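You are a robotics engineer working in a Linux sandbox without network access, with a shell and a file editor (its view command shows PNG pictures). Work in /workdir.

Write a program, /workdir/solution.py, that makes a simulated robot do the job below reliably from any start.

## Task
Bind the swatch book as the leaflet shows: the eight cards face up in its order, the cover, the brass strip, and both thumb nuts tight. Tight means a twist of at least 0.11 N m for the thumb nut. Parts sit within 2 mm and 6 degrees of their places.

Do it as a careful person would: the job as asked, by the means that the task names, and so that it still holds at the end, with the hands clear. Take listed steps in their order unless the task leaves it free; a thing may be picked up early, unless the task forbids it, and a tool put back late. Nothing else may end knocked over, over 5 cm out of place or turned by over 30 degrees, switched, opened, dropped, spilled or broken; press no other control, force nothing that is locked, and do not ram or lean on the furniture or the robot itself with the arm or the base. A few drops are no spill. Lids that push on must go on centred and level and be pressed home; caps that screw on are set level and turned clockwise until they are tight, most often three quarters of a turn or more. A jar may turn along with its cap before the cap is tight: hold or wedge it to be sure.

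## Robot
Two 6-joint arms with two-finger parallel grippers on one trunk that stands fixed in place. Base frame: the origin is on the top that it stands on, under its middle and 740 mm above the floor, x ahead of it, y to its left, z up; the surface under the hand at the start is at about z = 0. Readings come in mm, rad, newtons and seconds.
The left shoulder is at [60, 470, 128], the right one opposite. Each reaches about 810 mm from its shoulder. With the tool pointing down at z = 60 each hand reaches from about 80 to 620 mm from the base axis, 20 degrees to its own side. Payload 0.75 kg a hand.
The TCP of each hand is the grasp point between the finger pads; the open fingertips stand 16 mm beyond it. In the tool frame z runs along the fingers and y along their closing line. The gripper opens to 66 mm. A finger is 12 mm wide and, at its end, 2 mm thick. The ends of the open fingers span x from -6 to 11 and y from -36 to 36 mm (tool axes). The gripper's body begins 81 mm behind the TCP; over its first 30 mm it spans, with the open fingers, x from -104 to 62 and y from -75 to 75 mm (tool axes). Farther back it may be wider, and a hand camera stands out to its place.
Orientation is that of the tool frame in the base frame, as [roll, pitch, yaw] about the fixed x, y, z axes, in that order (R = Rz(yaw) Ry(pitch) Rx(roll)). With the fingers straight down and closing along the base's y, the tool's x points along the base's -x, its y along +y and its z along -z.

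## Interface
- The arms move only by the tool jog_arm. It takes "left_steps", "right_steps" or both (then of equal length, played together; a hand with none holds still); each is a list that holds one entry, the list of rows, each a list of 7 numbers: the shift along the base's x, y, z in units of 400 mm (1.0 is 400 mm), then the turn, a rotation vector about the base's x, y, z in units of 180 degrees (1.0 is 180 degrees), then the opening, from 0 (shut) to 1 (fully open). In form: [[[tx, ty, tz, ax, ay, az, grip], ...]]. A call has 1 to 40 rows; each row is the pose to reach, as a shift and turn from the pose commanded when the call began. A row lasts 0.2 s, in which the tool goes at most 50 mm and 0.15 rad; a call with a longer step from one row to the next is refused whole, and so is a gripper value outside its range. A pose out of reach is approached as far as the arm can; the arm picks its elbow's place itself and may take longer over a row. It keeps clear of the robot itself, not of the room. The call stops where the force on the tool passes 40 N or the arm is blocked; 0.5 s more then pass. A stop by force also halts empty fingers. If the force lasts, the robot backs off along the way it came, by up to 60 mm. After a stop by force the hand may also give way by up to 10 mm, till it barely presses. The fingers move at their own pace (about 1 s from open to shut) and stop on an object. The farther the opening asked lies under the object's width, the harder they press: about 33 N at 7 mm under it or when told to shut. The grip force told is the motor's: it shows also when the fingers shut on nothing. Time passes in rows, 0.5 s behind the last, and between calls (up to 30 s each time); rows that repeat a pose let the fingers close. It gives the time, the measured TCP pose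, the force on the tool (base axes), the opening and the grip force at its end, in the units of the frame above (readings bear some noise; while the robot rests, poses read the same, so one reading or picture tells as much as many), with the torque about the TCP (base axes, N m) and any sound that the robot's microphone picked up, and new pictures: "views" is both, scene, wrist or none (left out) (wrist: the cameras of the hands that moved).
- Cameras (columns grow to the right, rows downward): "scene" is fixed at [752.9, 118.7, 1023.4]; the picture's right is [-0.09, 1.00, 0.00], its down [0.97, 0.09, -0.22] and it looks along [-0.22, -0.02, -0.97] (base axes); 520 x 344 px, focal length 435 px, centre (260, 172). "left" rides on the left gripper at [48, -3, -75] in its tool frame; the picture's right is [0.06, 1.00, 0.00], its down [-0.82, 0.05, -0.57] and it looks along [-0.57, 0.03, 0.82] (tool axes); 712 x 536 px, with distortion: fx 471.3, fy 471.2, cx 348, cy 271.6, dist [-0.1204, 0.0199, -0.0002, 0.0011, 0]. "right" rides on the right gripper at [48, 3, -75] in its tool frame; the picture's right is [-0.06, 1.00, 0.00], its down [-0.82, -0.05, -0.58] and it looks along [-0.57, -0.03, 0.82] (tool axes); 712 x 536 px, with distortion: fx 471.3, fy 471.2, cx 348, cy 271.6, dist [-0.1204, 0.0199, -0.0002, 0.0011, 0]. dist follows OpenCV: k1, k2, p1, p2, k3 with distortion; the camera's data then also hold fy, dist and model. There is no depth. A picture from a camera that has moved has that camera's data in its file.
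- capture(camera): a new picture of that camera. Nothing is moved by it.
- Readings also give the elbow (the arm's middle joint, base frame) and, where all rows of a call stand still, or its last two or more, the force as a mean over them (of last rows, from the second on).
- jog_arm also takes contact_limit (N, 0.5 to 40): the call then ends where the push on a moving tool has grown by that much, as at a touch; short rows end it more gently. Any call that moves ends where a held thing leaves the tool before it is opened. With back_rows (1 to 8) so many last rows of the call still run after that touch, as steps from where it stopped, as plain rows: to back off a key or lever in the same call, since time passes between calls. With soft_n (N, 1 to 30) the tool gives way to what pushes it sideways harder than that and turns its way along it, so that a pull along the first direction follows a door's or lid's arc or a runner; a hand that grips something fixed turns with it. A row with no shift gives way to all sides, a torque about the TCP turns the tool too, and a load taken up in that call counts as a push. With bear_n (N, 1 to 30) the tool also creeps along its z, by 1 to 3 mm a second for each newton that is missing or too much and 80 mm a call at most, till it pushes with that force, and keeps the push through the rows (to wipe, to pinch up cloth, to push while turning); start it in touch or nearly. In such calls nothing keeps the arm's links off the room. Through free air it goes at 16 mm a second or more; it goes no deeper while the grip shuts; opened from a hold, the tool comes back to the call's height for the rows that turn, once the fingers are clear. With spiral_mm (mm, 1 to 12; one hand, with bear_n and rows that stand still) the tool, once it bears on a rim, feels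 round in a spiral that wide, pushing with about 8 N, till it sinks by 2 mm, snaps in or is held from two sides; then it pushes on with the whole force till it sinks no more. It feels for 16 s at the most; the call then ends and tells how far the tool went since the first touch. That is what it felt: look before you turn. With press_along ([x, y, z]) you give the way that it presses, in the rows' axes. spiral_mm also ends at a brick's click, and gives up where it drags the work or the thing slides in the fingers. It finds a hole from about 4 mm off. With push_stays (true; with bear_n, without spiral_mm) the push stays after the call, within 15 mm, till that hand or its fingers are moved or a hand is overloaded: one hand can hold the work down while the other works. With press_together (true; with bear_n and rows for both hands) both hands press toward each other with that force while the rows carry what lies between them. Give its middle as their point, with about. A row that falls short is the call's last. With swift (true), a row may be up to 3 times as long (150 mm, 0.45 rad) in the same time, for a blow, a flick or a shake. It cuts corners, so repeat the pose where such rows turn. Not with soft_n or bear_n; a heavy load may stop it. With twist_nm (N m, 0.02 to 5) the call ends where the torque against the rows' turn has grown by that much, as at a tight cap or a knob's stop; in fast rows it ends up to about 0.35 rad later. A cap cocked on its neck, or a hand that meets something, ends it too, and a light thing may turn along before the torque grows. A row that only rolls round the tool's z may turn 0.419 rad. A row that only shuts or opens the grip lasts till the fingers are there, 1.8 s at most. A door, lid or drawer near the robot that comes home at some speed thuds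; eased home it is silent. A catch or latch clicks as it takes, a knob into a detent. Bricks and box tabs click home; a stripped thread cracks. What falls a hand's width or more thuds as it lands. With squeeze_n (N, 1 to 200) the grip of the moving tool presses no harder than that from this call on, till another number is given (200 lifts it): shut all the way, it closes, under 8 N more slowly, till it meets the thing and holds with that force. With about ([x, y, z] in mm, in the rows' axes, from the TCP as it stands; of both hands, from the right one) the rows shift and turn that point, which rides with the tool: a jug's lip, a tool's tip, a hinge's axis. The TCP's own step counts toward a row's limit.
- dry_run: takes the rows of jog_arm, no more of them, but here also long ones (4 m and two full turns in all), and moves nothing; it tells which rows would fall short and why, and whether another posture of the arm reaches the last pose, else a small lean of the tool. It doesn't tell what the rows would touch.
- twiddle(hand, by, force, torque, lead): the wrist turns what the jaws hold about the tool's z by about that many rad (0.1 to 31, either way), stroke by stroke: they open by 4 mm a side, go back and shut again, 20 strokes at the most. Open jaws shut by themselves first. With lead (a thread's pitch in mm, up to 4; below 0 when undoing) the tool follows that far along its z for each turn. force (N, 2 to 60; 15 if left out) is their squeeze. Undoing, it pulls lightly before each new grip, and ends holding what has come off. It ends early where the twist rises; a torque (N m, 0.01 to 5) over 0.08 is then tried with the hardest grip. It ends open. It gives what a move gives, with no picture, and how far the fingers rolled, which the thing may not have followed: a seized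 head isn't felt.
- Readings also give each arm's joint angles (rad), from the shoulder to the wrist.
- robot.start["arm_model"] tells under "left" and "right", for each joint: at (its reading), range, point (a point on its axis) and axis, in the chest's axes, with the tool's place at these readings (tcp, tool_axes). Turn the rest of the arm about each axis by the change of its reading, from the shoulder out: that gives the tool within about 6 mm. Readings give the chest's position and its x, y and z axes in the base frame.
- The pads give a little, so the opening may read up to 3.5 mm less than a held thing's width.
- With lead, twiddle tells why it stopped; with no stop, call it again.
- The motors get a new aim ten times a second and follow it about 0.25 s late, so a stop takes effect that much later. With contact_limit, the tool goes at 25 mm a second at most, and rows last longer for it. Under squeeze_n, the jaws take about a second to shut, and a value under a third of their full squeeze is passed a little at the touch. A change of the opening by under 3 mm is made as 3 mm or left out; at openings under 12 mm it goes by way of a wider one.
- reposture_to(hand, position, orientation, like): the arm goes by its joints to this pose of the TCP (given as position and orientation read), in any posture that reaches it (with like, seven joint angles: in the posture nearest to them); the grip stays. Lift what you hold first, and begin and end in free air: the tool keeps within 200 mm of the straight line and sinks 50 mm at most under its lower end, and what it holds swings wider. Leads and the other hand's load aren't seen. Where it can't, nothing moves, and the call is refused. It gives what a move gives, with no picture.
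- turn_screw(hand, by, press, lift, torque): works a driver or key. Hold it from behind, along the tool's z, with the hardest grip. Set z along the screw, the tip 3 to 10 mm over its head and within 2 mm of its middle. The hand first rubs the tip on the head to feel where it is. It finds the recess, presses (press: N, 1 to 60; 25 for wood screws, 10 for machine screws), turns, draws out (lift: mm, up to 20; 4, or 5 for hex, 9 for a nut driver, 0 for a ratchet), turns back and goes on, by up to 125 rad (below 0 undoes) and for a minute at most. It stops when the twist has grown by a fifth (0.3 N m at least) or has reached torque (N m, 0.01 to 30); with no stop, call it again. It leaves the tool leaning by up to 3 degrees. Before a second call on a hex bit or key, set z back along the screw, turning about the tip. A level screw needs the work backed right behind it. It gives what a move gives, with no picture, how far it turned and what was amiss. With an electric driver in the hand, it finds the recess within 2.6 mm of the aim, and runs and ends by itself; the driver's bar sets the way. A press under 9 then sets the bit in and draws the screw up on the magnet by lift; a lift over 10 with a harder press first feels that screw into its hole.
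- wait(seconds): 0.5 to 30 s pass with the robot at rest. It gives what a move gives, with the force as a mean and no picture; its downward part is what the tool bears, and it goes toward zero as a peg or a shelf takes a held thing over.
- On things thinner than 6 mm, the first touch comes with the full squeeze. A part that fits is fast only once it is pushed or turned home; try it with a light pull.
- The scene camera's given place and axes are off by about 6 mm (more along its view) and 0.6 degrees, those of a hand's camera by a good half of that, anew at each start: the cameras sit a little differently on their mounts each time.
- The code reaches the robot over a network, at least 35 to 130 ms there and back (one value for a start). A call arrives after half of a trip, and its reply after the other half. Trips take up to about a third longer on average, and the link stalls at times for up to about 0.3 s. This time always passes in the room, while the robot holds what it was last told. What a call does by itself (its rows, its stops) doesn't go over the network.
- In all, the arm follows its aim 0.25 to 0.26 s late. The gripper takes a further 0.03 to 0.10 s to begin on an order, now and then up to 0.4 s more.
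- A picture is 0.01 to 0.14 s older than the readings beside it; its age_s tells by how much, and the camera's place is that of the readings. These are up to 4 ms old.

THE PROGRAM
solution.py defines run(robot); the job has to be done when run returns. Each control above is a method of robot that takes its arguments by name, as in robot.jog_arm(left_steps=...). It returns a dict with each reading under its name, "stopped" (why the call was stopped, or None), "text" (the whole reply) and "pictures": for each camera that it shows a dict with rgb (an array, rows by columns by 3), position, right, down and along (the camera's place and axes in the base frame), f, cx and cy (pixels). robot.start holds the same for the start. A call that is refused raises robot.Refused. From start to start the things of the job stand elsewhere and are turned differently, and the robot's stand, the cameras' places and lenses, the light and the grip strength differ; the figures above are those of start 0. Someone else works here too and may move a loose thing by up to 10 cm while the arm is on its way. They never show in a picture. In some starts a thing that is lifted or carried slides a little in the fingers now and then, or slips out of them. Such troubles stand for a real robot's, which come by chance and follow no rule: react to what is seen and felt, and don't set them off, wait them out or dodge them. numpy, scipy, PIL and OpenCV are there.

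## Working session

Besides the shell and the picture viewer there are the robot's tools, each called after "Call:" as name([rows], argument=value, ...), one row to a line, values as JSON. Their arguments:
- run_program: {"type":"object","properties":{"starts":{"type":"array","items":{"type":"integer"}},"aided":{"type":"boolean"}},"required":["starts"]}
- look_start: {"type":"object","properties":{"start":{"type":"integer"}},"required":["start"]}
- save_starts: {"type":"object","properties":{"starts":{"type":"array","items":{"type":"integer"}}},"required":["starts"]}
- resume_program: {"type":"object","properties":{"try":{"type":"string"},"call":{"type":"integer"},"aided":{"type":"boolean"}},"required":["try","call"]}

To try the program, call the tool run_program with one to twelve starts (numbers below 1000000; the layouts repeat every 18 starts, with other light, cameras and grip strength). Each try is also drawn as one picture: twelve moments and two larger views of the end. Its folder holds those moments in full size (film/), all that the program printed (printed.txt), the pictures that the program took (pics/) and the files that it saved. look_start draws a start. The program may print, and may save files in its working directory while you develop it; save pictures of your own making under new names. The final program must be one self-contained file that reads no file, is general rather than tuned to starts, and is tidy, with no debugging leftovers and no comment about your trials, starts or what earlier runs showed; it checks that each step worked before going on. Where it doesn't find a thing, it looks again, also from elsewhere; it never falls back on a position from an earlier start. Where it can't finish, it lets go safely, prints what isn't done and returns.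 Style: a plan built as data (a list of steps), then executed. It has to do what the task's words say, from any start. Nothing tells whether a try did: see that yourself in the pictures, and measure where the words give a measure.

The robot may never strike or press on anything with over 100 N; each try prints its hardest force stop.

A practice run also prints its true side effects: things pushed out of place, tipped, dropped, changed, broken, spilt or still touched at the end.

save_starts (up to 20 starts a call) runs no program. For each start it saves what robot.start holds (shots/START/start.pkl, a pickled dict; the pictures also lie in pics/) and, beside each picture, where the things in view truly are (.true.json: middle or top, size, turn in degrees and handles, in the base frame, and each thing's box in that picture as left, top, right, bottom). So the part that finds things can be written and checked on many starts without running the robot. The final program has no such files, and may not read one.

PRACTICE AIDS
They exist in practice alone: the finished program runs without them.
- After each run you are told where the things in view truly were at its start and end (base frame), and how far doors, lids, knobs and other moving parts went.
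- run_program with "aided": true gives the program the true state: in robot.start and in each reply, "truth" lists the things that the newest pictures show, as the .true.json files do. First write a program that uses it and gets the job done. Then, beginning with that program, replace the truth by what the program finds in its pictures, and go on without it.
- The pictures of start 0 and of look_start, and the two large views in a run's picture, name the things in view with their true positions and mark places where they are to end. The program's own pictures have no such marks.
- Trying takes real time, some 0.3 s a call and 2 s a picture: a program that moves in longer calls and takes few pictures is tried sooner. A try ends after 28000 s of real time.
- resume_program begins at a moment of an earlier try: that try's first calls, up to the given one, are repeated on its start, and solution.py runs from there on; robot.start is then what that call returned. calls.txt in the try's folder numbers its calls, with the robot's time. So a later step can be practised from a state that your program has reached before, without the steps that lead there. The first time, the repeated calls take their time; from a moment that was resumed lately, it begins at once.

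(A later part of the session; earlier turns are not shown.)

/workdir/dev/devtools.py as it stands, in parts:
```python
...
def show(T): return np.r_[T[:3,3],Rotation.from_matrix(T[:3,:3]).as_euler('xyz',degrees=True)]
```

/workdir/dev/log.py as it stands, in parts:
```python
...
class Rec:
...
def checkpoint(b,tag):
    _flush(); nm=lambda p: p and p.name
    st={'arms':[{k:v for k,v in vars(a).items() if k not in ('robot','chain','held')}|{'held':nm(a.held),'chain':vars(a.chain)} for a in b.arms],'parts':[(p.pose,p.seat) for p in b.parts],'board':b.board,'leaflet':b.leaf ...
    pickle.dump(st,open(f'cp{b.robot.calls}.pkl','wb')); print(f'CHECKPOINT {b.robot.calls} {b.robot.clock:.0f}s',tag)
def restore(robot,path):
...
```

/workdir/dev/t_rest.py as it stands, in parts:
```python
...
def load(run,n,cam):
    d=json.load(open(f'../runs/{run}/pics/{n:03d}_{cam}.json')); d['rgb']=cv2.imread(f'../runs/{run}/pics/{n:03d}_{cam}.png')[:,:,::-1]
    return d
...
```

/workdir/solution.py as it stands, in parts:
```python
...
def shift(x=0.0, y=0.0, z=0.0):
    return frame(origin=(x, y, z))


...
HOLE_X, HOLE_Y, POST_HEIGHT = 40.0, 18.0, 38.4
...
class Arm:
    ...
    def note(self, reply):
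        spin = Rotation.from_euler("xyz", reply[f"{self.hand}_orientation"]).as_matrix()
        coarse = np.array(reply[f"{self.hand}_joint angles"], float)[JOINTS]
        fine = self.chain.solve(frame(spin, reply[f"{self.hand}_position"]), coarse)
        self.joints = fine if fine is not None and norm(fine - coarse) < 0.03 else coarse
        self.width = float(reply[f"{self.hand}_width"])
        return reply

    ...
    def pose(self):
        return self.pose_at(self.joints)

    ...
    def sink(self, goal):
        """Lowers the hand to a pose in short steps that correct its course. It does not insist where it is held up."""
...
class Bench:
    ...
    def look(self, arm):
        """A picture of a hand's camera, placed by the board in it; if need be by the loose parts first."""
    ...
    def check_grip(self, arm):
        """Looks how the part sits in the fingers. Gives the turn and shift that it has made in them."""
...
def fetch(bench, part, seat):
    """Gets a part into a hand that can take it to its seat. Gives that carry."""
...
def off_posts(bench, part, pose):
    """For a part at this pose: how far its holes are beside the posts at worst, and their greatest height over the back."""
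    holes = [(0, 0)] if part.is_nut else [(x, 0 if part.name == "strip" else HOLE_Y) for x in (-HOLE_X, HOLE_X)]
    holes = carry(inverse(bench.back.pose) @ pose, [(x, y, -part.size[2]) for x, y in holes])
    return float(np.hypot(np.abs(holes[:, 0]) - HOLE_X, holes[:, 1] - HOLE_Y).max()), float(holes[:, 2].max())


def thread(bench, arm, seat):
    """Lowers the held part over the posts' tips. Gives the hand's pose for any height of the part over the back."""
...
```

```bash
cd /workdir/dev; cat p6_survey.py p7_bench.py
```

```text
# ---------------------------------------------------------------------------
# Finding things in the scene camera's picture
# ---------------------------------------------------------------------------

PALETTE = [MAT, WOOD, TABLE, WHITE, BROWN, *CARD_COLOURS.values()]
SURROUNDINGS = (260, 440)


def grid(half_x, half_y, step, z=0.0):
    """Points of a level plane, rows along x and columns along y, symmetric about the origin."""
    x, y = np.meshgrid(*(step * np.arange(-(half // step), half // step + 1) for half in (half_x, half_y)), indexing="ij")
    return np.stack([x, y, np.full(x.shape, z)], -1).astype(float)


def inside(points, xs, ys):
    return (points[..., 0] > xs[0]) & (points[..., 0] < xs[1]) & (points[..., 1] > ys[0]) & (points[..., 1] < ys[1])


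def within(points, half, margin=0.0):
    return np.all(np.abs(points[..., :2]) < np.add(half[:2], margin), -1)


def covered(points, boxes, margin):
    return np.any([within(carry(inverse(pose), points), half, margin) for pose, half in boxes], 0)


def yellowness(colours):
    return np.log(colours + 10) @ (0.5, 0.5, -1.0)


def best_place(points, maps, masks_of, angles):
    """Slides and turns masks over maps of these points. Gives the best product of the maps' scores, and its pose."""
    step, best = points[1, 0, 0] - points[0, 0, 0], (-np.inf, None)
    for angle in angles:
        scores = 1.0
        for image, masks in zip(maps, masks_of(turn("z", -angle), step)):
            kernel = sum(weight * mask / mask.sum() for weight, mask in masks)
            scores = scores * cv2.filter2D(image.astype(np.float32), -1, kernel, borderType=cv2.BORDER_CONSTANT).clip(0)
        top = np.unravel_index(np.argmax(scores), scores.shape)
        if scores[top] > best[0]:
            best = float(scores[top]), shift(*points[top]) @ turn("z", angle)
    return best


def find_board(view):
    """The board's pose in the base frame, or None. Leaves the camera's pose in the board's frame."""
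    def masks_of(back, step):
        local = carry(back, grid(440, 440, step))
        mat = within(local, MAT_HALF)
        return [[(1.0, mat), (-0.5, within(local, np.add(MAT_HALF, (20, 90))) & ~mat)]]

    points = grid(450, 750, 6, MAT_Z) + (450, 0, 0)
    colours = np.log(view.colours(view.pixels(points)) + 10)
    _, place = best_place(points, [ramp(colours[..., 1] - colours[..., 0], -0.05, 0.2)], masks_of, range(-45, 46, 3))
    edges, boxes = board_model()
    edges = edges[edges.kind != LINE] + plate("back").edges.at(JIG)
    guesses = [inverse(view.pose) @ place @ shift(z=-MAT_Z) @ turn("z", flip) for flip in (0, 180)]
    fit = max((fit_edges(view, edges, guess, guess, spread((0.5, 0.5, 2), (8, 8, 10)), boxes, 16) for guess in guesses),
              key=lambda fit: fit.found)
    if fit.share < 0.4:
        return None
    board, view.pose = view.pose @ fit.pose, inverse(fit.pose)
    return shift(*board[:2, 3]) @ turn("z", heading(board))


def light_on_mat(view):
    """How much brighter than usual the picture shows the mat, colour by colour."""
    pixels = view.pixels(grid(*MAT_HALF, 8, MAT_Z))
    colours = view.colours(pixels)[view.shows(pixels)]
    logs = np.log(colours + 10) - np.log(np.add(MAT, 10))
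    like = (np.ptp(logs, axis=1) < 0.2) & (np.abs(logs.mean(1)) < 0.55)
    return np.median(colours[like], 0) / MAT if like.sum() > 8 else np.ones(3)


def likeness(colours, light):
    """For each colour of the palette, how much these colours look like it rather than like the others."""
    seen = np.log(colours[..., None, :] / light + 10)
    known = np.log(np.minimum(PALETTE, 255 / light) + 10)
    lighter = seen.mean(-1) - known.mean(-1)
    seen, known = seen - seen.mean(-1, keepdims=True), known - known.mean(-1, keepdims=True)
    strength = np.clip(np.sum(seen * known, -1) / (np.sum(known ** 2, -1) + 1e-6), 0.75, 1.3)
    odds = np.exp(-np.sum((seen - strength[..., None] * known) ** 2, -1) / 0.008 - lighter ** 2 / 0.08)
    return dict(zip(PALETTE, np.moveaxis(odds / (odds.sum(-1, keepdims=True) + 1e-7), -1, 0)))


def find_plate(view, part, boxes):
    """The pose of a plate that lies face up and clear of the boxes, or None."""
    half = np.array(part.size) / 2

    def masks_of(back, step):
        local = carry(back, grid(84, 84, step))
        face, ring = within(local, half), within(local, half, 9) & ~within(local, half)
        if part.name == "strip":
            return [[(1.0, face), (-1.0, ring)]]
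        label = inside(local, *TITLE) if part.name == "cover" else inside(local, *LABEL) & ~inside(local, *SWATCH)
        return [[(1.0, face & ~label), (-0.3, ring)], [(1.0, label), (-0.5, face & ~label), (-0.5, ring)]]

    def maps(points):
        pixels = view.pixels(points)
        colours, free = view.colours(pixels), view.shows(pixels, 0) & ~covered(points, boxes, 2)
        if part.name == "strip":
            return [ramp(yellowness(colours / light), 0.45, 0.75) * free]
        paleness = ramp((colours / light).min(-1), min(part.colour), min(WHITE))
        return [likeness(colours, light)[part.colour] * free, ramp(paleness, 0.15, 0.7)]

    light, z = light_on_mat(view), REST_Z + part.size[2]
    points = grid(*SURROUNDINGS, 5, z)
    _, place = best_place(points, maps(points), masks_of, range(0, 360, 10))
    points = grid(90, 90, 2) + place[:3, 3]
    score, place = best_place(points, maps(points), masks_of, heading(place) + np.arange(-8, 9, 2))
    return place if score > 0.15 else None


def find_nuts(view, boxes):
    """Poses of small brass things that lie clear of the boxes, the likeliest first."""
    step = 1.5
    points = grid(*SURROUNDINGS, step, MAT_Z + 9)
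    yellow = cv2.GaussianBlur(yellowness(view.colours(view.pixels(points))), (0, 0), 4 / step)
    around = [np.roll(yellow, np.rint(19 / step * np.array([math.cos(angle), math.sin(angle)])).astype(int), (0, 1))
              for angle in np.arange(12) * math.pi / 6]
    scores = (yellow - np.percentile(around, 80, axis=0)) * view.shows(view.pixels(points), 10) * ~covered(points, boxes, 4)
    scores[~within(points, SURROUNDINGS, -20)] = 0
    places = []
    while scores.max() > 0.15 and len(places) < 6:
        top = points[np.unravel_index(np.argmax(scores), scores.shape)]
        places.append(shift(*top[:2], MAT_Z + NUT_SIZE[2]))
        scores[np.linalg.norm(points - top, axis=-1) < 18] = 0
    return places


def find_leaflet(view):
    """The pose of the middle of the leaflet's lower edge, with y along that edge and x down the sheet, or None."""
    across, up, side = np.arange(-200, 201, 20.0), np.arange(-120, -10, 10.0), LEAFLET_SIZE[1] / 2
    paper = [(-8, y, 0) for y in across] + [(x, way * (side - 5), 0) for x in up for way in (-1, 1)]
    beside = [(8, y, 0) for y in across] + [(x, way * (side + 8), 0) for x in up for way in (-1, 1)]
    colours = np.log(view.rgb + 10)
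    cool = colours[..., 2] - colours[..., 0]
    cool = ramp(cool, *np.percentile(cool, (15, 85))).astype(np.float32)
    offsets, best = grid(90, 300, 4).reshape(-1, 1, 3) + (-220, 0, 0), (0.2, None)
    for yaw in range(-15, 16, 3):
        slope = turn("z", yaw) @ turn("y", LEAFLET_SLOPE)
        pixels = view.pixels(carry(slope, paper + beside) + offsets).astype(np.float32)
        seen = cv2.remap(cool, pixels[..., 0], pixels[..., 1], cv2.INTER_LINEAR, borderMode=cv2.BORDER_REPLICATE)
        scores = np.mean(seen[:, :len(paper)] - seen[:, len(paper):], 1)
        if scores.max() > best[0]:
            best = scores.max(), shift(*offsets[np.argmax(scores), 0]) @ slope
    return best[1]


def block_out(view, points):
    cv2.fillConvexPoly(view.blocked, cv2.convexHull(view.pixels(points).astype(np.int32)), 1)


# ---------------------------------------------------------------------------
# The bench: what is known of the work place, and moving about in it
# ---------------------------------------------------------------------------

class Bench:
    def __init__(self, robot):
        self.robot = robot
        self.edges, self.fixtures = board_model()
        self.back, self.plates = plate("back"), {name: plate(name) for name in LEAFLET_ORDER}
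        self.nuts = [thumb_nut("first thumb nut"), thumb_nut("second thumb nut")]
        self.parts = [self.back, *self.plates.values(), *self.nuts]
        self.back.pose, self.leaflet = JIG, None
        view = View(robot.start["pictures"]["scene"])
        self.board = find_board(view)
        self.arms = [Arm(robot, hand, self.board) for hand in ("left", "right")]
        self.leaflet = find_leaflet(view)

    @property
    def stack_height(self):
        return sum(part.size[2] for part in self.plates.values() if part.seat is not None)

    def holder(self, part):
        return next((arm for arm in self.arms if arm.held is part), None)

    def lying(self, but=None):
        return [part for part in self.parts if part.pose is not None and part is not but and not self.holder(part)]

    def obstacles(self, but=None):
        boxes = [(shift(z=-50), (1000, 1000, 50)), (shift(z=MAT_Z / 2), (*BOARD_HALF, MAT_Z / 2))]
        boxes += [(self.back.pose @ shift(x, HOLE_Y, POST_HEIGHT / 2), (4, 4, POST_HEIGHT / 2)) for x in (-HOLE_X, HOLE_X)]
        if self.leaflet is not None:
            boxes.append((self.leaflet @ shift(-LEAFLET_SIZE[0] / 2, 0, -2), (*np.divide(LEAFLET_SIZE, 2), 6)))
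        return boxes + self.fixtures + [part.box() for part in self.lying(but)]

    def screens(self, arm, but=None):
        """The boxes that may hide things from a hand's camera."""
        held = [arm.held.box(arm.pose @ arm.grip)] if arm.held not in (None, but) else []
        return self.fixtures + held + [part.box() for part in self.lying(but)]

    # Seeing

    def survey(self):
        """Finds all loose parts with the scene camera."""
        for arm in self.arms:
            self.park(arm)
        view = View(self.robot.capture(camera="scene")["pictures"]["scene"])
        if find_board(view) is None:
            raise Setback("the scene camera does not show the board")
        self.leaflet = find_leaflet(view)
        if self.leaflet is not None:
            block_out(view, carry(self.leaflet, [(x, y, 0) for x in (3, -300) for y in (-214, 214)]))
        boxes = [self.back.box()]
        for part in self.plates.values():
            if part.seat is None:
                part.pose = find_plate(view, part, boxes)
                boxes += [] if part.pose is None else [part.box()]
        for nut, pose in itertools.zip_longest([nut for nut in self.nuts if nut.seat is None], find_nuts(view, boxes)):
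            if nut is not None:
                nut.pose = pose

    def register(self, arm, view, edges, least, reach, slack=0.0):
        """Learns from these edges in a hand's picture where that hand truly is. Tells whether they were there."""
        tool = inverse(arm.mount)
        fit = fit_edges(view, edges, inverse(view.pose), tool, np.hypot(1.3 * arm.doubt(), least), self.screens(arm), reach)
        if fit.share < 0.4 or fit.found < 10:
            return False
        arm.learn(inverse(fit.pose) @ tool, fit.covariance + np.diag(spread(0.3 * slack, slack) ** 2))
        view.pose = arm.pose @ arm.mount
        return True

    def look(self, arm):
        """A picture of a hand's camera, placed by the board in it; if need be by the loose parts first."""
        arm.learn()
        view = arm.view()
        if max(arm.doubt()[:3]) > 0.025 or not self.register(arm, view, self.edges, spread(0.4, 1.2), 24):
            landmarks = sum((part.edges.at(part.pose) for part in self.lying()), self.edges)
            if self.register(arm, view, landmarks, spread(1.5, 5), 80, slack=2.0):
                self.register(arm, view, self.edges, spread(0.2, 0.6), 12)
        return view

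    def match(self, arm, view, part, guess, sigma, reach=40):
        """The pose near a guess at which the picture shows a part, or None."""
        boxes = [(inverse(guess) @ pose, half) for pose, half in self.screens(arm, part)]
        seen = inverse(view.pose) @ guess
        fit = fit_edges(view, part.edges, seen, seen, sigma, boxes, reach)
        return twist(untwist(view.pose @ fit.pose)) if fit.share > 0.65 and fit.found >= 14 else None

    def locate(self, arm, part):
        """Looks where a lying part is exactly."""
        view = self.look(arm)
        near = spread(0.5, (4, 4, 0.15)) if part.is_nut else spread((1.5, 1.5, 2.5), (4, 4, 1.5))
        for sigma, reach in ((near, 50), (spread((7, 7, 8), (8, 8, 7)), 100)):
            pose = self.match(arm, view, part, part.pose, sigma, reach)
            if pose is not None:
                part.pose = pose
                return
        raise Setback(f"the {part.name} is not where it was seen")

    def check_grip(self, arm):
        """Looks how the part sits in the fingers. Gives the turn and shift that it has made in them."""
        view, before = self.look(arm), arm.grip
        near = spread(1, (2, 2, 0.3)) if arm.held.is_nut else spread((3, 5, 2), 2)
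        for sigma, reach in ((near, 40), (spread((4, 15, 3), (8, 2, 5)), 100)):
            pose = self.match(arm, view, arm.held, arm.pose @ before, sigma, reach)
            if pose is not None:
                arm.grip = inverse(arm.pose) @ pose
                return untwist(inverse(before) @ arm.grip)
        raise Setback(f"the {arm.held.name} is not in the fingers as it should be")

    def locate_posts(self, view, above):
        """The back has some play in its jig."""
        seen = inverse(view.pose) @ self.back.pose
        edges = post_edges(inverse(seen)[:3, 3], above)
        boxes = [(inverse(self.back.pose) @ nut.box()[0], nut.box()[1]) for nut in self.nuts if nut.seat is not None]
        fit = fit_edges(view, edges, seen, seen, spread((0.01, 0.01, 0.4), (0.6, 0.6, 0.01)), boxes, 12)
        if fit.share > 0.5:
            self.back.pose = twist(untwist(view.pose @ fit.pose))

    # Moving

    def room(self, arm, joints, balls, obstacles):
        return least_gap(np.vstack([balls_at(arm.pose_at(joints), balls), arm.link_balls(joints)]), obstacles)

    def travel(self, arm, goal):
        """Takes a hand to a pose, by a way that is high enough to clear everything."""
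        for other in self.arms:
            if other is not arm:
                self.park(other)
        self.swing(arm, arm.reach(goal))

    def swing(self, arm, end):
        balls, obstacles = hand_balls(arm.width), self.obstacles()
        if arm.held:
            balls = np.vstack([balls, np.pad(carry(arm.grip, arm.held.underside()), ((0, 0), (0, 1)), constant_values=3)])
        wanted = min(14.0, *(self.room(arm, joints, balls, obstacles) - 1 for joints in (arm.joints, end)))
        best = (-np.inf, None)
        for first, last in sorted(itertools.product((0, 30, 60, 110), repeat=2), key=sum):
            way = [arm.joints, arm.above(arm.joints, first), arm.above(end, last), end]
            room = min(self.room(arm, joints, balls, obstacles) for start, stop in zip(way, way[1:])
                       for joints in np.linspace(start, stop, 2 + int(norm(stop - start) / 0.06)))
            best = max(best, (room, way), key=lambda entry: entry[0])
            if room > wanted:
                break
        arm.follow(best[1][1:], 34.0)

    def park(self, arm):
        """Puts a hand straight ahead of its shoulder, out of the other's way and out of the scene camera's sight of the board."""
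        pose = shift(*arm.shoulder + (330, 0, 50)) @ DOWN
        if norm((arm.pose - pose)[:3, 3]) > 50:
            self.swing(arm, arm.reach(pose))

    def get_bearings(self, arm):
        """Lets a hand's camera see the board from high up, and then from lower down."""
        side = np.sign(arm.shoulder[1])
        for x, y, z in ((-70, 200, 200), (-30, 150, 130), (0, 230, 170), (-60, 120, 220)):
            self.travel(arm, shift(x, side * y, z) @ turn("z", -side * 30) @ DOWN)
            self.look(arm)
            if len(arm.sightings) >= 3:
                return
        raise Setback(f"the {arm.hand} camera does not make out the board")
```

```bash
cd /workdir/dev; cat p8_route.py p9_skills.py; for f in devtools.py log.py x7.py x8.py lib.py t_plan.py mont.py; do echo "#### $f"; cat $f; done
```

```text
# ---------------------------------------------------------------------------
# Choosing the hand, the grip and, where one grip cannot do it, a place to rest a part on the way
# ---------------------------------------------------------------------------

@dataclass
class Leg:
    """One carry of a part."""
    cost: float
    arm: Arm
    grasp: np.ndarray       # the hand's pose in the part's frame
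    to: np.ndarray          # the part's pose at the end
    last: bool = True


RELAY_COST = 4.0


def opening_for(part):
    return min(FULL_OPENING, part.size[1] + 14)


def plate_grasps(part):
    """Grips across a plate, with their costs. The fingertips reach below it, or stand on what it lies on."""
    heavy = 1.0 if part.name in CARD_COLOURS else 2.0
    for flip, lean, offset, (dip, cost) in itertools.product((0, 180), range(-35, 36, 5), (0, -12, 12, -24, 24, -42, 42),
                                                             ((4.0, 0.0), (0.0, 3.0))):
        hand = turn("z", flip) @ DOWN @ turn("y", lean)
        tips = carry(hand, TIP_CORNERS)
        depth = part.size[2] + dip * (1 + abs(lean) / 100) + tips[:, 2].min()
        yield cost * (1 + abs(lean) / 10) + heavy * (offset / 30) ** 2, shift(offset - tips[:, 0].mean(), 0, -depth) @ hand


def nut_grasps(leans):
    """Grips across a nut, with their costs. Without a lean the hand's axis is the nut's."""
    for yaw, lean in itertools.product(range(0, 360, 15), leans):
        hand = turn("z", yaw) @ DOWN @ turn("y", lean)
        yield (lean / 60) ** 2, shift(z=-NUT_SIZE[2] / 2) @ hand @ shift(-abs(lean) / 20, 0, -13.0 - abs(lean) / 30)


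def strain(arm, pose, rise):
    """What speaks against a pose of the hand: a lean, a slanting view, an arm near its full stretch."""
    stretch = arm.stretch(raised(pose, rise))
    if stretch > 0.982 or pose[2, 2] > -0.6:
        return math.inf
    slant = max(0.0, tilt(pose @ arm.mount) - 36)
    return (tilt(pose) / 25) ** 2 + (slant / 20) ** 2 + 3 * float(ramp(stretch, 0.94, 0.982)) ** 2


def crowding(bench, arm, pose, balls, obstacles):
    joints = arm.joints_for(pose)
    if joints is None or abs(joints[5]) > 2.9:
        return math.inf
    room = bench.room(arm, joints, balls, obstacles)
    return math.inf if room < -9 else (min(room, 0.0) / 1.5) ** 2


def best_leg(bench, part, start, ends, grasps, end_rise, limit=40.0):
    """The cheapest way to take a part from a pose to any of the ends with one grip, or None."""
    obstacles, balls = bench.obstacles(part), hand_balls(part.size[1], opening_for(part))
    options = []
    for arm, (cost, grasp) in itertools.product(bench.arms, grasps):
        cost += strain(arm, start @ grasp, 45)
        if cost < limit:
            options += [Leg(cost + extra + strain(arm, end @ grasp, end_rise), arm, grasp, end) for extra, end in ends]
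    best, at_start = None, {}
    for leg in sorted(options, key=lambda leg: leg.cost):
        if leg.cost >= limit:
            break
        key = leg.arm.hand, id(leg.grasp)
        if key not in at_start:
            at_start[key] = crowding(bench, leg.arm, start @ leg.grasp, balls, obstacles)
        leg.cost += at_start[key]
        if leg.cost < limit:
            leg.cost += crowding(bench, leg.arm, raised(leg.to @ leg.grasp, 4), balls, obstacles)
        if leg.cost < limit:
            best, limit = leg, leg.cost
    return best


def free_rests(bench, part):
    others = [other.box() for other in bench.lying(part)]
    return [[(0.0, rest @ shift(z=part.size[2]) @ turn("z", yaw))] for rest in CARD_RESTS for yaw in (0, 180)
            if not covered(carry(rest, grid(66, 33, 11)), others, 4).any()]


def free_spots(bench, nut):
    """Places on the mat near the jig for a nut, each with the ways to set it down. A tilted nut falls onto its face."""
    points = grid(100, 140, 10, MAT_Z).reshape(-1, 3)
    points = points[~covered(points, bench.fixtures + [other.box() for other in bench.lying(nut)], 28)]
    spots = []
    for point in sorted(points, key=lambda point: norm(point[:2] - JIG[:2, 3])):
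        if len(spots) < 3 and all(norm(point - spot) > 70 for spot in spots):
            spots.append(point)
    slope = Rotation.align_vectors([nut.pose[:3, 2]], [(0, 0, 1)])[0].as_rotvec()
    turns = [turn("z", yaw) @ twist(np.r_[(share - 1) * slope, 0, 0, 0]) @ frame(nut.pose[:3, :3])
             for yaw in range(0, 360, 30) for share in ((0, 0.5, 1) if tilt(nut.pose) > 10 else (0,))]
    return [[((tilt(way) / 25) ** 2, raised(shift(*spot) @ way, -carry(way, nut.underside())[:, 2].min())) for way in turns]
            for spot in spots]


def next_leg(bench, part, seat):
    """The next carry that brings a part to its seat on the back."""
    turns = range(0, 360, 15) if part.is_nut else (0, 180) if part.name == "strip" else (0,)
    seats = [(0.0, bench.back.pose @ seat @ turn("z", yaw)) for yaw in turns]
    grasps = list(nut_grasps(range(-80, 81, 10)) if part.is_nut else plate_grasps(part))
    final = list(nut_grasps([0])) if part.is_nut else grasps
    rise = POST_HEIGHT + part.size[2] + 24 - seat[2, 3]
    best = best_leg(bench, part, part.pose, seats, final, rise)
    for ends in (free_spots if part.is_nut else free_rests)(bench, part):
        limit = (best.cost if best else 60.0) - RELAY_COST
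        onward = best_leg(bench, part, ends[0][1], seats, final, rise, limit)
        first = onward and best_leg(bench, part, part.pose, ends, grasps, 35, limit - onward.cost)
        if first:
            best = Leg(first.cost + onward.cost + RELAY_COST, first.arm, first.grasp, first.to, last=False)
    if best is None:
        raise Setback(f"no hand can get at the {part.name}")
    return best


# ---------------------------------------------------------------------------
# Handling
# ---------------------------------------------------------------------------

def pick(bench, arm, part, grasp):
    bench.travel(arm, raised(part.pose @ grasp, 45))
    arm.set_opening(opening_for(part))
    bench.locate(arm, part)
    for _ in range(3):
        arm.come_down(raised(part.pose @ grasp, 16), 1.0)
        bench.locate(arm, part)
        miss = gap(arm.pose, part.pose @ grasp)
        if norm(miss[3:5]) < 2.5 and norm(miss[:3]) < math.radians(2.5):
            break
    arm.sink(part.pose @ grasp)
    arm.set_opening(0, squeeze_n=12 if part.name in CARD_COLOURS else 20)
    if not -4 < arm.width - part.size[1] < 2:
        raise Setback(f"the fingers did not close on the {part.name}")
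    arm.held, arm.grip = part, inverse(arm.pose) @ part.pose
    arm.rise(22)
    bench.check_grip(arm)


def let_go(arm):
    part = arm.held
    arm.set_opening(opening_for(part))
    part.pose, arm.held = arm.pose @ arm.grip, None


def set_down(bench, arm, place):
    part = arm.held
    bench.travel(arm, raised(place @ inverse(arm.grip), 35))
    bench.check_grip(arm)
    arm.come_down(raised(place @ inverse(arm.grip), 10), 1.0)
    arm.sink(raised(place @ inverse(arm.grip), 1.0))
    let_go(arm)
    if part.is_nut:
        part.pose = shift(*part.box()[0][:2, 3], MAT_Z + part.size[2])
    arm.rise(40)
    bench.locate(arm, part)


def fetch(bench, part, seat):
    """Gets a part into a hand that can take it to its seat. Gives that carry."""
    for _ in range(4):
        if part.pose is None:
            raise Setback(f"the {part.name} is not to be seen")
        leg = next_leg(bench, part, seat)
        pick(bench, leg.arm, part, leg.grasp)
        if leg.last:
            return leg
        set_down(bench, leg.arm, leg.to)
    raise Setback(f"the {part.name} does not come within reach")


def off_posts(bench, part, pose):
    """For a part at this pose: how far its holes are beside the posts at worst, and their greatest height over the back."""
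    holes = [(0, 0)] if part.is_nut else [(x, 0 if part.name == "strip" else HOLE_Y) for x in (-HOLE_X, HOLE_X)]
    holes = carry(inverse(bench.back.pose) @ pose, [(x, y, -part.size[2]) for x, y in holes])
    return float(np.hypot(np.abs(holes[:, 0]) - HOLE_X, holes[:, 1] - HOLE_Y).max()), float(holes[:, 2].max())


def thread(bench, arm, seat):
    """Lowers the held part over the posts' tips. Gives the hand's pose for any height of the part over the back."""
    part = arm.held
    seat = shift(z=part.size[2] - seat[2, 3]) @ seat

    def over(height):
        return bench.back.pose @ raised(seat, height) @ inverse(arm.grip)

    bench.travel(arm, over(POST_HEIGHT + 24))
    bench.check_grip(arm)
    for attempt in range(8):
        arm.come_down(over(POST_HEIGHT + 3.5), 0.35)
        bench.check_grip(arm)
        if off_posts(bench, part, arm.pose @ arm.grip)[0] < (0.55 if part.is_nut else 0.8) + 0.1 * attempt:
            arm.sink(over(POST_HEIGHT + 1))
            arm.sink(over(POST_HEIGHT - (4 if part.is_nut else 7)))
            bench.check_grip(arm)
            beside, height = off_posts(bench, part, arm.pose @ arm.grip)
            if beside < 1.8 and height < POST_HEIGHT - 1.8:
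                return over
        arm.rise(14)
    raise Setback(f"the {part.name} does not go onto the posts")


def stack(bench, name):
    """Puts a plate on the posts, on top of those that are there."""
    part, below = bench.plates[name], bench.stack_height
    leg = fetch(bench, part, shift(0, HOLE_Y * (name == "strip"), below + part.size[2]))
    arm, seat = leg.arm, inverse(bench.back.pose) @ leg.to
    over = thread(bench, arm, seat)
    tips = carry(inverse(arm.grip), TIP_CORNERS)[:, 2].min() + part.size[2]
    arm.sink(over(below + 1.5 + max(0.0, -tips)))
    let_go(arm)
    arm.rise(60)
    view = bench.look(arm)
    bench.locate_posts(view, below + part.size[2])
    part.pose = bench.match(arm, view, part, bench.back.pose @ seat, spread((2, 1, 0.7), (0.8, 0.8, 2)), 20)
    if part.pose is None:
        raise Setback(f"the {name} is not on the stack")
    beside, height = off_posts(bench, part, part.pose)
    if beside > 2.2 or abs(height - below) > 2.2:
        raise Setback(f"the {name} does not lie flat on the stack")
    part.seat = seat


def screw_on(bench, index):
    nut = bench.nuts[index]
    leg = fetch(bench, nut, shift((-HOLE_X, HOLE_X)[index], HOLE_Y, bench.stack_height + nut.size[2]))
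    arm, seat = leg.arm, inverse(bench.back.pose) @ leg.to
    thread(bench, arm, seat)
#### devtools.py

import pickle,time,json,os
np.set_printoptions(linewidth=200,suppress=True,precision=2)
def layout():
    c,a,b=80,188,275; z=19.5
    d={'black':(-c,-a,z,0),'purple':(c,b,z,180),'blue':(-c,-b,z,180),'green':(c,a,z,0),'yellow':(c,-b,z,180),'orange':(-c,b,z,180),'red':(-c,a,z,0),'pink':(c,-a,z,180),'cover':(35,0,21,90),'strip':(108,0,21,90),'back':(-75,0,17,90)}
    return {k:shift(*v[:3])@turn('z',v[3]) for k,v in d.items()}
def draw(view,fit,im=None,s=1):
    if im is None: im=cv2.resize(view.rgb[:,:,::-1].astype(np.uint8),None,fx=s,fy=s,interpolation=cv2.INTER_CUBIC)
    if fit.edges is None: return im
    a=view.project(carry(fit.pose,fit.edges.point-fit.edges.half*.6)); b=view.project(carry(fit.pose,fit.edges.point+fit.edges.half*.6))
    for p,q,w in zip(a,b,fit.weight):
        cv2.line(im,tuple((((p+.5)*s-.5)*16).astype(int)),tuple((((q+.5)*s-.5)*16).astype(int)),(0,255,0) if w>.15 else (0,0,255),1,cv2.LINE_AA,4)
    return im
def deg(d): return np.concatenate([np.degrees(d[:3]),d[3:]])
def show(T): return np.r_[T[:3,3],Rotation.from_matrix(T[:3,:3]).as_euler('xyz',degrees=True)]
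#### log.py

_n=[0]; _ctx={'im':None,'tag':''}
def _flush():
    if _ctx['im'] is not None: cv2.imwrite(f"o{_n[0]:03d}.jpg",_ctx['im'],[1,80]); _ctx['im']=None
_fit=fit_edges
def fit_edges(view,edges,guess,pivot,sigma,boxes=(),reach=40):
    f=_fit(view,edges,guess,pivot,sigma,boxes,reach)
    if _ctx.get('view') is not view: _flush(); _n[0]+=1; _ctx['view']=view
    _ctx['im']=draw(view,f,_ctx['im'])
    who=sys._getframe(1); w=who.f_code.co_name
    if w=='match': w+=' '+who.f_locals['part'].name[:6]
    d=deg(untwist(inverse(pivot)@f.pose@inverse(guess)@pivot))
    if w not in ('<genexpr>','__init__'): print(f"  o{_n[0]} {w} r{reach} {f.found:.0f} {f.share:.2f} d",d)
    return f
import sys
def _wrap(owner,name,after=None,before=None):
    g=globals() if owner is None else None
    f=g[name] if g else getattr(owner,name)
    def w(*a,**k):
        if before: before(*a,**k)
        r=f(*a,**k)
        if after: after(r,*a,**k)
        return r
    if g: g[name]=w
    else: setattr(owner,name,w)
class Rec:
    def __init__(s,r): s.r=r; s.calls=0; s.caps=0; s.start=r.start; s.Refused=r.Refused; s.clock=0; s.truth=None
    def __getattr__(s,k):
        def f(**kw):
            s.calls+=1; s.caps+=k=='capture'; r=getattr(s.r,k)(**kw); s.clock=r.get('clock',s.clock); s.truth=r.get('truth',s.truth)
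            if r.get('stopped'): print('  STOP',k,r['stopped'])
            if k=='twiddle' or 'sound' in r or 'heard' in r.get('text',''): print('  TEXT',k,[l for l in r['text'].split('\n') if not l.startswith(('left_','right_','chest','clock','truth'))])
            return r
        return f
def _c(a): return f'[{a.robot.calls} {a.robot.clock:.0f}s]'
_wrap(Arm,'come_down',lambda r,a,g,w: print(_c(a),'come_down',a.hand,deg(gap(a.pose,g))))
_wrap(Arm,'sink',lambda r,a,g: print(_c(a),'sink',a.hand,deg(gap(a.pose,g))))
_wrap(Arm,'set_opening',lambda r,a,o,**k: o==0 and print(_c(a),'grip',a.width,r[a.hand+'_grip_force']))
_wrap(None,'off_posts',lambda r,b,p,T: print('     off_posts %.2f h %.1f'%r,show(inverse(b.back.pose)@T)))
_wrap(None,'next_leg',lambda l,b,p,s: print(f"== {p.name} {l.arm.hand} c{l.cost:.1f} lean{math.degrees(math.asin(l.grasp[2,0])):.0f} off{carry(l.grasp,[2.6,0,12])[0]:.0f} from",show(p.pose),'' if l.last else f'via {show(l.to)}'))
_wrap(Bench,'locate_posts',lambda r,b,v,h: print('     back',show(b.back.pose)))
_wrap(Bench,'survey',lambda r,b: print('survey',[(p.name[:6],None if p.pose is None else show(p.pose)[[0,1,5]].round().tolist()) for p in b.parts if p.seat is None]))

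def checkpoint(b,tag):
    _flush(); nm=lambda p: p and p.name
    st={'arms':[{k:v for k,v in vars(a).items() if k not in ('robot','chain','held')}|{'held':nm(a.held),'chain':vars(a.chain)} for a in b.arms],'parts':[(p.pose,p.seat) for p in b.parts],'board':b.board,'leaflet':b.leaflet}
    pickle.dump(st,open(f'cp{b.robot.calls}.pkl','wb')); print(f'CHECKPOINT {b.robot.calls} {b.robot.clock:.0f}s',tag)
def restore(robot,path):
    st=pickle.load(open(path,'rb')); b=Bench.__new__(Bench); b.robot=robot; robot.calls=int(path.split('cp')[-1][:-4])
    b.edges,b.fixtures=board_model(); b.back,b.plates=plate('back'),{n:plate(n) for n in LEAFLET_ORDER}; b.nuts=[thumb_nut('first thumb nut'),thumb_nut('second thumb nut')]
    b.parts=[b.back,*b.plates.values(),*b.nuts]; b.board,b.leaflet=st['board'],st['leaflet']; b.arms=[]
    for p,(P,S) in zip(b.parts,st['parts']): p.pose,p.seat=P,S
    for d in st['arms']:
        a=Arm.__new__(Arm); a.__dict__.update(d); a.robot=robot; a.chain=Chain.__new__(Chain); a.chain.__dict__.update(d['chain'])
        a.held=next((p for p in b.parts if p.name==d['held']),None); b.arms.append(a)
    return b
_looks=[]
def _keep(v,b,a):
    _looks.append({'n':_n[0],'cap':a.robot.caps,'hand':a.hand,'pose':v.pose,'tool':a.pose,'width':a.width,'mount':a.mount,'held':a.held and a.held.name,'grip':a.grip,'parts':{p.name:(p.pose,p.seat) for p in b.parts},'who':[sys._getframe(i).f_code.co_name for i in (2,3)]})
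    pickle.dump(_looks,open('looks.pkl','wb'))
_wrap(Bench,'look',_keep)
#### x7.py

def run(robot):
    robot=Rec(robot)
    b=Bench(robot); b.survey()
    for a in b.arms: b.get_bearings(a)
    try:
        for name in LEAFLET_ORDER: checkpoint(b,name); stack(b,name)
        checkpoint(b,'nut'); screw_on(b,0)
    finally: checkpoint(b,'end')
#### x8.py

def run(robot):
    robot=Rec(robot); b=restore(robot,'/workdir/runs/016_start0/cp646.pkl'); L,R=b.arms
    h=0
    for p in b.plates.values(): h+=p.size[2]; p.seat[2,3]=h; p.pose=b.back.pose@p.seat
    def tr(): print('   truth',[(t['centre'],t['yaw'],t['tilt']) for t in robot.truth if 'nut' in t['name'] or 'back' in t['name']])
    try:
        nut=b.nuts[0]
        leg=fetch(b,nut,shift(-HOLE_X,HOLE_Y,b.stack_height+13)); arm,seat=leg.arm,inverse(b.back.pose)@leg.to
        print('grip',show(inverse(arm.grip))); tr()
        over=thread(b,arm,seat); tr(); checkpoint(b,'threaded')
        for k in range(3):
            arm.nudge((0,0,-1.5)); r=robot.wait(seconds=.5); print(r['left_force'],r['left_wrist_torque']); b.check_grip(arm); off_posts(b,nut,arm.pose@arm.grip); tr()
        checkpoint(b,'down')
        for k in range(2):
            r=robot.twiddle(hand='left',by=6.3,force=15,torque=.2,lead=1.0); arm.note(r); print(r['text']); print(show(arm.pose)); b.look(arm); tr()
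    finally: checkpoint(b,'end')
#### lib.py
import sys,pickle,json,time,glob,os
sys.path.insert(0,'/workdir/dev')
for f in sorted(glob.glob('/workdir/dev/p[0-9]*.py')): exec(compile(open(f).read(),f,'exec'))
from mont import mont
exec(open('/workdir/dev/devtools.py').read())
def looks(run):
    L=pickle.load(open(f'/workdir/runs/{run}/looks.pkl','rb')); fs=sorted(glob.glob(f'/workdir/runs/{run}/pics/*.png'),key=lambda f:int(os.path.basename(f).split('_')[0]))
    caps=max(l['cap'] for l in L); calls=[l for l in open(f'/workdir/runs/{run}/calls.txt')]
    first=os.path.basename(fs[0]).split('_')[0]; fs=[f for f in fs if not os.path.basename(f).startswith(first+'_')]
    for l in L: l['file']=fs[l['cap']-1] if len(fs)>=l['cap'] else None
    return L
def view_of(l):
    d=json.load(open(l['file'][:-4]+'.json')); d['rgb']=cv2.imread(l['file'])[:,:,::-1]; v=View(d); v.pose=l['pose']; v.blocked=finger_mask(v,l['mount'],l['width']); return v
#### t_plan.py
exec(open('/workdir/dev/lib.py').read())
class R: pass
def setup(i):
    r=R(); r.start=pickle.load(open(f'../shots/{i}/start.pkl','rb')); b=Bench(r)
    T=json.load(open(f'../shots/{i}/pics/000_scene.true.json'))['things']
    bt=[t for t in T if 'board' in t['name']][0]; B=shift(*bt['centre'][:2]); b.board=B
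    for a in b.arms: a.board=B
    for k,P in layout().items():
        if k in b.plates: b.plates[k].pose=P
    for n,t in zip(b.nuts,[t for t in T if 'nut' in t['name']]):
        c=carry(inverse(B),t['centre']); R_=np.eye(4)
        if t['tilt']>5: R_=turn('y',t['tilt']) if c[0]>150 else turn('x',t['tilt'])
        n.pose=shift(*c)@R_@shift(z=6.5)
    return b
def desc(l,p):
    P=p.pose@l.grasp; Q=l.to@l.grasp; g=l.grasp
    return f"{l.arm.hand[0]} c{l.cost:.1f} lean{math.degrees(math.asin(g[2,0])):.0f} tilt{tilt(P):.0f} off{carry(g,[2.6,0,12])[0]:.0f} s{l.arm.stretch(P):.2f}/{l.arm.stretch(Q):.2f}"+('' if l.last else f' via{l.to[:2,3].round()}')
if __name__=='__main__':
  for i in sys.argv[1:]:
    b=setup(i); t0=time.time(); out=[]
    for k,p in list(b.plates.items())+[('nut',n) for n in b.nuts]:
        if k=='nut': seat=shift((-40,40)[b.nuts.index(p)],18,28+13)
        else: seat=shift(0,18 if k=='strip' else 0,b.stack_height+p.size[2])
        o=k+': '
        try:
          for _ in range(3):
            l=next_leg(b,p,seat); o+=desc(l,p)+' | '
            p.pose=l.to if (l.last or k!='nut') else shift(*l.to[:2,3],22.5)
            if l.last: break
        except Setback as e: o+=str(e)
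        p.seat=seat; out.append(o)
    print(i,f'{time.time()-t0:.1f}s'); print('   '+'\n   '.join(out if os.environ.get('V') else [o for o in out if o[:3] in ('nut','str') or 'no hand' in o]))
#### mont.py
import sys,cv2,numpy as np
def mont(ims,cols,out,scale=1.0):
    ims=[cv2.imread(i) if isinstance(i,str) else i for i in ims]
    h=max(i.shape[0] for i in ims); w=max(i.shape[1] for i in ims)
    ims=[cv2.copyMakeBorder(i,0,h-i.shape[0],0,w-i.shape[1],0) for i in ims]
    while len(ims)%cols: ims.append(np.zeros_like(ims[0]))
    m=np.vstack([np.hstack(ims[i:i+cols]) for i in range(0,len(ims),cols)])
    if scale!=1: m=cv2.resize(m,None,fx=scale,fy=scale,interpolation=cv2.INTER_AREA if scale<1 else cv2.INTER_CUBIC)
    cv2.imwrite(out,m)
if __name__=='__main__':
    mont(sys.argv[4:],int(sys.argv[2]),sys.argv[1],float(sys.argv[3]))
```

View /workdir/start0/pics/000_scene.png

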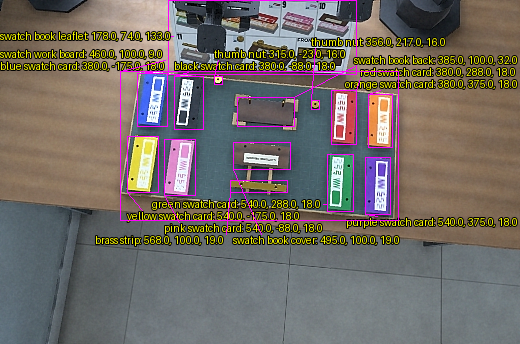

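```bash
cd /workdir; cat runs/018_start0/printed.txt | tail -50; ls runs/018_start0; tail -5 runs/018_start0/calls.txt | cut -c1-300; python3 -c "
import pickle
s=pickle.load(open('shots/0/start.pkl','rb'))
print(s['arm_model']['left']['range'])
print(s['arm_model']['left']['at'])
print(s['arm_model']['left']['axis'])
"
```

```text
left_force: [2.4, -2.4, 1.1]
left_wrist_torque: [-0.08, 0.11, 0.01]
left_width: 19.3
left_grip_force: 13.0
left_joint angles: [0.93, 0.625, 0.0, 1.185, -0.044, 1.381, -3.058]
left_elbow: [194.0, 290.0, 336.0]
right_position: [387.0, -470.0, 197.2]
right_orientation: [-3.129, -0.058, -3.131]
right_force: [0.4, -0.7, 0.2]
right_wrist_torque: [-0.01, 0.0, 0.0]
right_width: 66.1
right_grip_force: 0.1
right_joint angles: [0.007, -0.063, 0.0, 1.749, -0.014, 1.513, -0.002]
right_elbow: [100.1, -470.0, 431.1]
chest position: [0.1, 0.0, 127.9]
chest axes: [[1.0, 0.0, 0.0], [0.0, 1.0, 0.0], [0.0, 0.0, 1.0]]
fingers rolled: 0.052
strokes: 3
stopped: the arm has no room for the strokes
[ -94.7   -38.41   67.53 -179.04   -0.55  -46.93]
  o10 register r24 64 0.91 d [-0.03 -0.15 -0.06 -0.14 -0.65  0.37]
   truth [([315.0, -23.0, 16.0], -88.0, 0), ([366.0, 60.0, 56.0], -42.0, 0), ([384.0, 100.0, 32.0], 90.0, 0)]
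  STOP twiddle the arm has no room for the strokes
  TEXT twiddle ['fingers rolled: 0.052', 'strokes: 3', 'stopped: the arm has no room for the strokes']
clock: 1217.2
left_position: [367.9, 69.5, 64.5]
left_orientation: [-3.089, 0.044, -0.86]
left_force: [-3.7, 7.3, 0.3]
left_wrist_torque: [-0.15, -0.15, 0.08]
left_width: 19.3
left_grip_force: 12.6
left_joint angles: [0.934, 0.623, 0.0, 1.194, -0.049, 1.372, -3.06]
left_elbow: [192.9, 290.1, 337.1]
right_position: [387.0, -470.0, 197.2]
right_orientation: [-3.129, -0.058, -3.131]
right_force: [0.1, 1.1, -0.2]
right_wrist_torque: [0.01, 0.01, -0.01]
right_width: 66.1
right_grip_force: 0.0
right_joint angles: [0.007, -0.063, 0.0, 1.749, -0.014, 1.513, -0.002]
right_elbow: [100.1, -470.0, 431.1]
chest position: [0.1, 0.0, 127.9]
chest axes: [[1.0, 0.0, 0.0], [0.0, 1.0, 0.0], [0.0, 0.0, 1.0]]
fingers rolled: 0.052
strokes: 3
stopped: the arm has no room for the strokes
[ -96.    -38.93   66.09 -178.77   -0.72  -47.37]
  o11 register r24 65 0.92 d [-0.08 -0.06  0.01 -0.04 -0.12  0.07]
   truth [([315.0, -23.0, 16.0], -88.0, 0), ([366.0, 59.0, 56.0], -42.0, 1), ([384.0, 99.0, 32.0], 90.0, 1)]
CHECKPOINT 691 1217s end
calls.txt
cp678.pkl
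cp687.pkl
cp691.pkl
film
film.png
looks.pkl
o001.jpg
o002.jpg
o003.jpg
o004.jpg
o005.jpg
o006.jpg
o007.jpg
o008.jpg
o009.jpg
o010.jpg
o011.jpg
pics
printed.txt
solution.py
687 1171.0 s capture
688 1194.1 s twiddle
689 1194.2 s capture
690 1217.2 s twiddle
691 1217.3 s capture
[[-3.05433, 3.05433], [-1.81514, 1.22173], [0.0, 0.0], [0.03491, 3.10669], [-3.05433, 3.05433], [-1.8326, 2.19911], [-3.05433, 3.05433]]
[0.85347, -0.03107, 0.0, 1.2891, -0.00035, 1.90415, 0.85067]
[[0.0, 0.0, -1.0], [0.7535, 0.6574, 0.0], [0.0, 0.0, 0.0], [0.7535, 0.6574, 0.0], [-0.6256, 0.717, -0.3076], [0.7534, 0.6575, 0.0003], [0.0134, -0.0158, 0.9998]]
```

```bash
cd /workdir/dev; python3 - <<'E'
s=open('p8_route.py').read()
s=s.replace("return math.inf if room < -9 else (min(room, 0.0) / 1.5) ** 2","return math.inf if room < -9 else (min(room, 0.0) / 1.5) ** 2 + (joints[5] / 4) ** 2")
open('p8_route.py','w').write(s)
E
cat > x8.py <<'E'

def run(robot):
    robot=Rec(robot); b=restore(robot,'/workdir/runs/016_start0/cp646.pkl'); L,R=b.arms
    h=0
    for p in b.plates.values(): h+=p.size[2]; p.seat[2,3]=h; p.pose=b.back.pose@p.seat
    def tr(): print('   truth',[(t['centre'],t['yaw'],t['tilt']) for t in robot.truth if 'nut' in t['name'] or 'back' in t['name']])
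    try:
        nut=b.nuts[0]
        leg=fetch(b,nut,shift(-HOLE_X,HOLE_Y,b.stack_height+13)); arm,seat=leg.arm,inverse(b.back.pose)@leg.to
        print('grip',show(inverse(arm.grip))); tr()
        over=thread(b,arm,seat); tr(); checkpoint(b,'threaded')
        arm.sink(over(32.5)); b.check_grip(arm); off_posts(b,nut,arm.pose@arm.grip); tr()
        checkpoint(b,'down'); print(arm.joints)
        for k in range(3):
            r=robot.twiddle(hand='left',by=6.3,force=15,torque=.2,lead=1.0); arm.note(r); print(r['clock'],r['left_force'],r['left_wrist_torque'],arm.width,arm.joints); print(show(arm.pose)); b.look(arm); tr()
    finally: checkpoint(b,'end')
E
cat p[1-9]*.py devtools.py log.py x8.py > ../solution.py
```

```text
(no output)
```

Call:
resume_program(try="016_start0", call=646, aided=true)

```text
start 0: the program ran to its end; ended at 1254 s after 41 calls; force stops 0; side effects: swatch nut is still touched; picture: runs/019_start0/film.png
truly, at the start (base frame, mm): black swatch card middle [380.0, -88.0, 18.0], turned 0.0 degrees; purple swatch card middle [540.0, 375.0, 18.0], turned 180.0 degrees; blue swatch card middle [380.0, -175.0, 18.0], turned 180.0 degrees; green swatch card middle [540.0, 288.0, 18.0], turned 0.0 degrees; yellow swatch card middle [540.0, -175.0, 18.0], turned 180.0 degrees; orange swatch card middle [380.0, 375.0, 18.0], turned 180.0 degrees; red swatch card middle [380.0, 288.0, 18.0], turned 0.0 degrees; pink swatch card middle [540.0, -88.0, 18.0], turned 180.0 degrees; swatch book cover middle [495.0, 100.0, 19.0], turned 90.0 degrees; brass strip middle [568.0, 100.0, 19.0], turned 90.0 degrees; thumb nut middle [315.0, -23.0, 16.0], turned -88.0 degrees; thumb nut middle [356.0, 217.0, 16.0],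 turned 23.0 degrees; swatch book leaflet middle [178.0, 74.0, 133.0], turned 93.0 degrees; swatch book back middle [385.0, 100.0, 32.0], turned 90.0 degrees; swatch work board middle [460.0, 100.0, 9.0], turned 90.0 degrees
truly, at the end (base frame, mm): black swatch card middle [385.0, 98.0, 18.0], turned 90.0 degrees; yellow swatch card middle [384.0, 98.0, 28.0], turned 90.0 degrees; pink swatch card middle [384.0, 98.0, 35.0], turned 90.0 degrees; swatch book cover middle [385.0, 99.0, 38.0], turned 90.0 degrees; brass strip middle [366.0, 98.0, 42.0], turned 90.0 degrees; thumb nut middle [315.0, -23.0, 16.0], turned -88.0 degrees; thumb nut middle [366.0, 59.0, 56.0], turned -132.0 degrees; swatch book back middle [384.0, 99.0, 32.0], turned 90.0 degrees; swatch work board middle [460.0, 100.0, 9.0], turned 90.0 degrees; swatch book leaflet middle [178.0, 74.0, 133.0], turned 93.0 degrees
0.05  0.05  0.14 -0.03 -0.16]
  o5 match first  r40 36 0.97 d [ 0.01  0.16 -0.    0.01  0.01 -0.01]
     off_posts 0.26 h 40.4 [-40.04  18.33  53.37   0.1   -0.3  -89.91]
[677 1160s] sink left [-0.18  0.23 -0.09  0.15 -0.05  0.15]
[679 1162s] sink left [-0.1   0.31 -0.12  0.06  0.17  1.52]
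  o6 register r24 77 0.79 d [ 0.05 -0.01  0.02  0.05  0.33 -0.  ]
  o6 match first  r40 34 0.92 d [ 0.23  0.21 -0.    0.03 -0.01 -0.04]
     off_posts 0.18 h 32.9 [-40.25  18.07  45.86   0.33  -0.1  -89.88]
   truth [([315.0, -23.0, 16.0], -88.0, 0), ([366.0, 59.0, 56.0], 24.0, 1), ([384.0, 99.0, 32.0], 90.0, 1)]
CHECKPOINT 680 1162s threaded
[680 1162s] sink left [-0.33  0.1  -0.12  0.08  0.28 -0.36]
  o7 register r24 77 0.79 d [ 0.08  0.01  0.01  0.1   0.21 -0.03]
  o7 match first  r40 35 0.95 d [ 0.16  0.15 -0.    0.03 -0.02 -0.02]
     off_posts 0.21 h 32.8 [-40.32  18.04  45.84   0.49   0.05 -89.88]
   truth [([315.0, -23.0, 16.0], -88.0, 0), ([366.0, 59.0, 56.0], 24.0, 0), ([384.0, 99.0, 32.0], 90.0, 0)]
CHECKPOINT 681 1162s down
[ 0.93  0.62  1.19 -0.04  1.37  0.11]
  STOP twiddle the arm has no room for the strokes
  TEXT twiddle ['fingers rolled: 2.845', 'strokes: 5', 'stopped: the arm has no room for the strokes']
1200.0 [5.5, -5.5, 1.4] [0.09, 0.25, 0.02] 19.3 [ 0.94  0.63  1.17 -0.06  1.39 -3.06]
[ -94.21  -40.07   67.49 -178.22   -0.43  -47.7 ]
  o8 register r24 68 0.91 d [-0.08 -0.2  -0.02 -0.26 -0.5   0.63]
   truth [([315.0, -23.0, 16.0], -88.0, 0), ([366.0, 60.0, 56.0], -132.0, 1), ([384.0, 100.0, 32.0], 90.0, 1)]
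  STOP twiddle the arm has no room for the strokes
  TEXT twiddle ['fingers rolled: 0.052', 'strokes: 3', 'stopped: the arm has no room for the strokes']
1223.1 [0.8, -0.2, 0.2] [-0.19, 0.1, 0.13] 19.3 [ 0.94  0.63  1.18 -0.07  1.39 -3.06]
[ -95.49  -41.29   68.6  -177.61   -0.73  -47.98]
  o9 register r24 69 0.91 d [-0.13 -0.03  0.03  0.41  0.33 -0.53]
   truth [([315.0, -23.0, 16.0], -88.0, 0), ([365.0, 59.0, 56.0], -132.0, 1), ([384.0, 99.0, 33.0], 90.0, 1)]
  STOP twiddle the arm has no room for the strokes
  TEXT twiddle ['fingers rolled: 0.052', 'strokes: 3', 'stopped: the arm has no room for the strokes']
1254.4 [2.4, -2.8, 0.3] [-0.2, 0.12, 0.01] 19.3 [ 0.95  0.63  1.18 -0.09  1.38 -3.06]
[ -95.15  -39.55   66.46 -176.49   -0.63  -48.77]
  o10 register r24 66 0.92 d [-0.05  0.02 -0.03  0.39 -0.55  0.1 ]
   truth [([315.0, -23.0, 16.0], -88.0, 0), ([366.0, 59.0, 56.0], -132.0, 0), ([384.0, 99.0, 32.0], 90.0, 0)]
CHECKPOINT 687 1254s end
```

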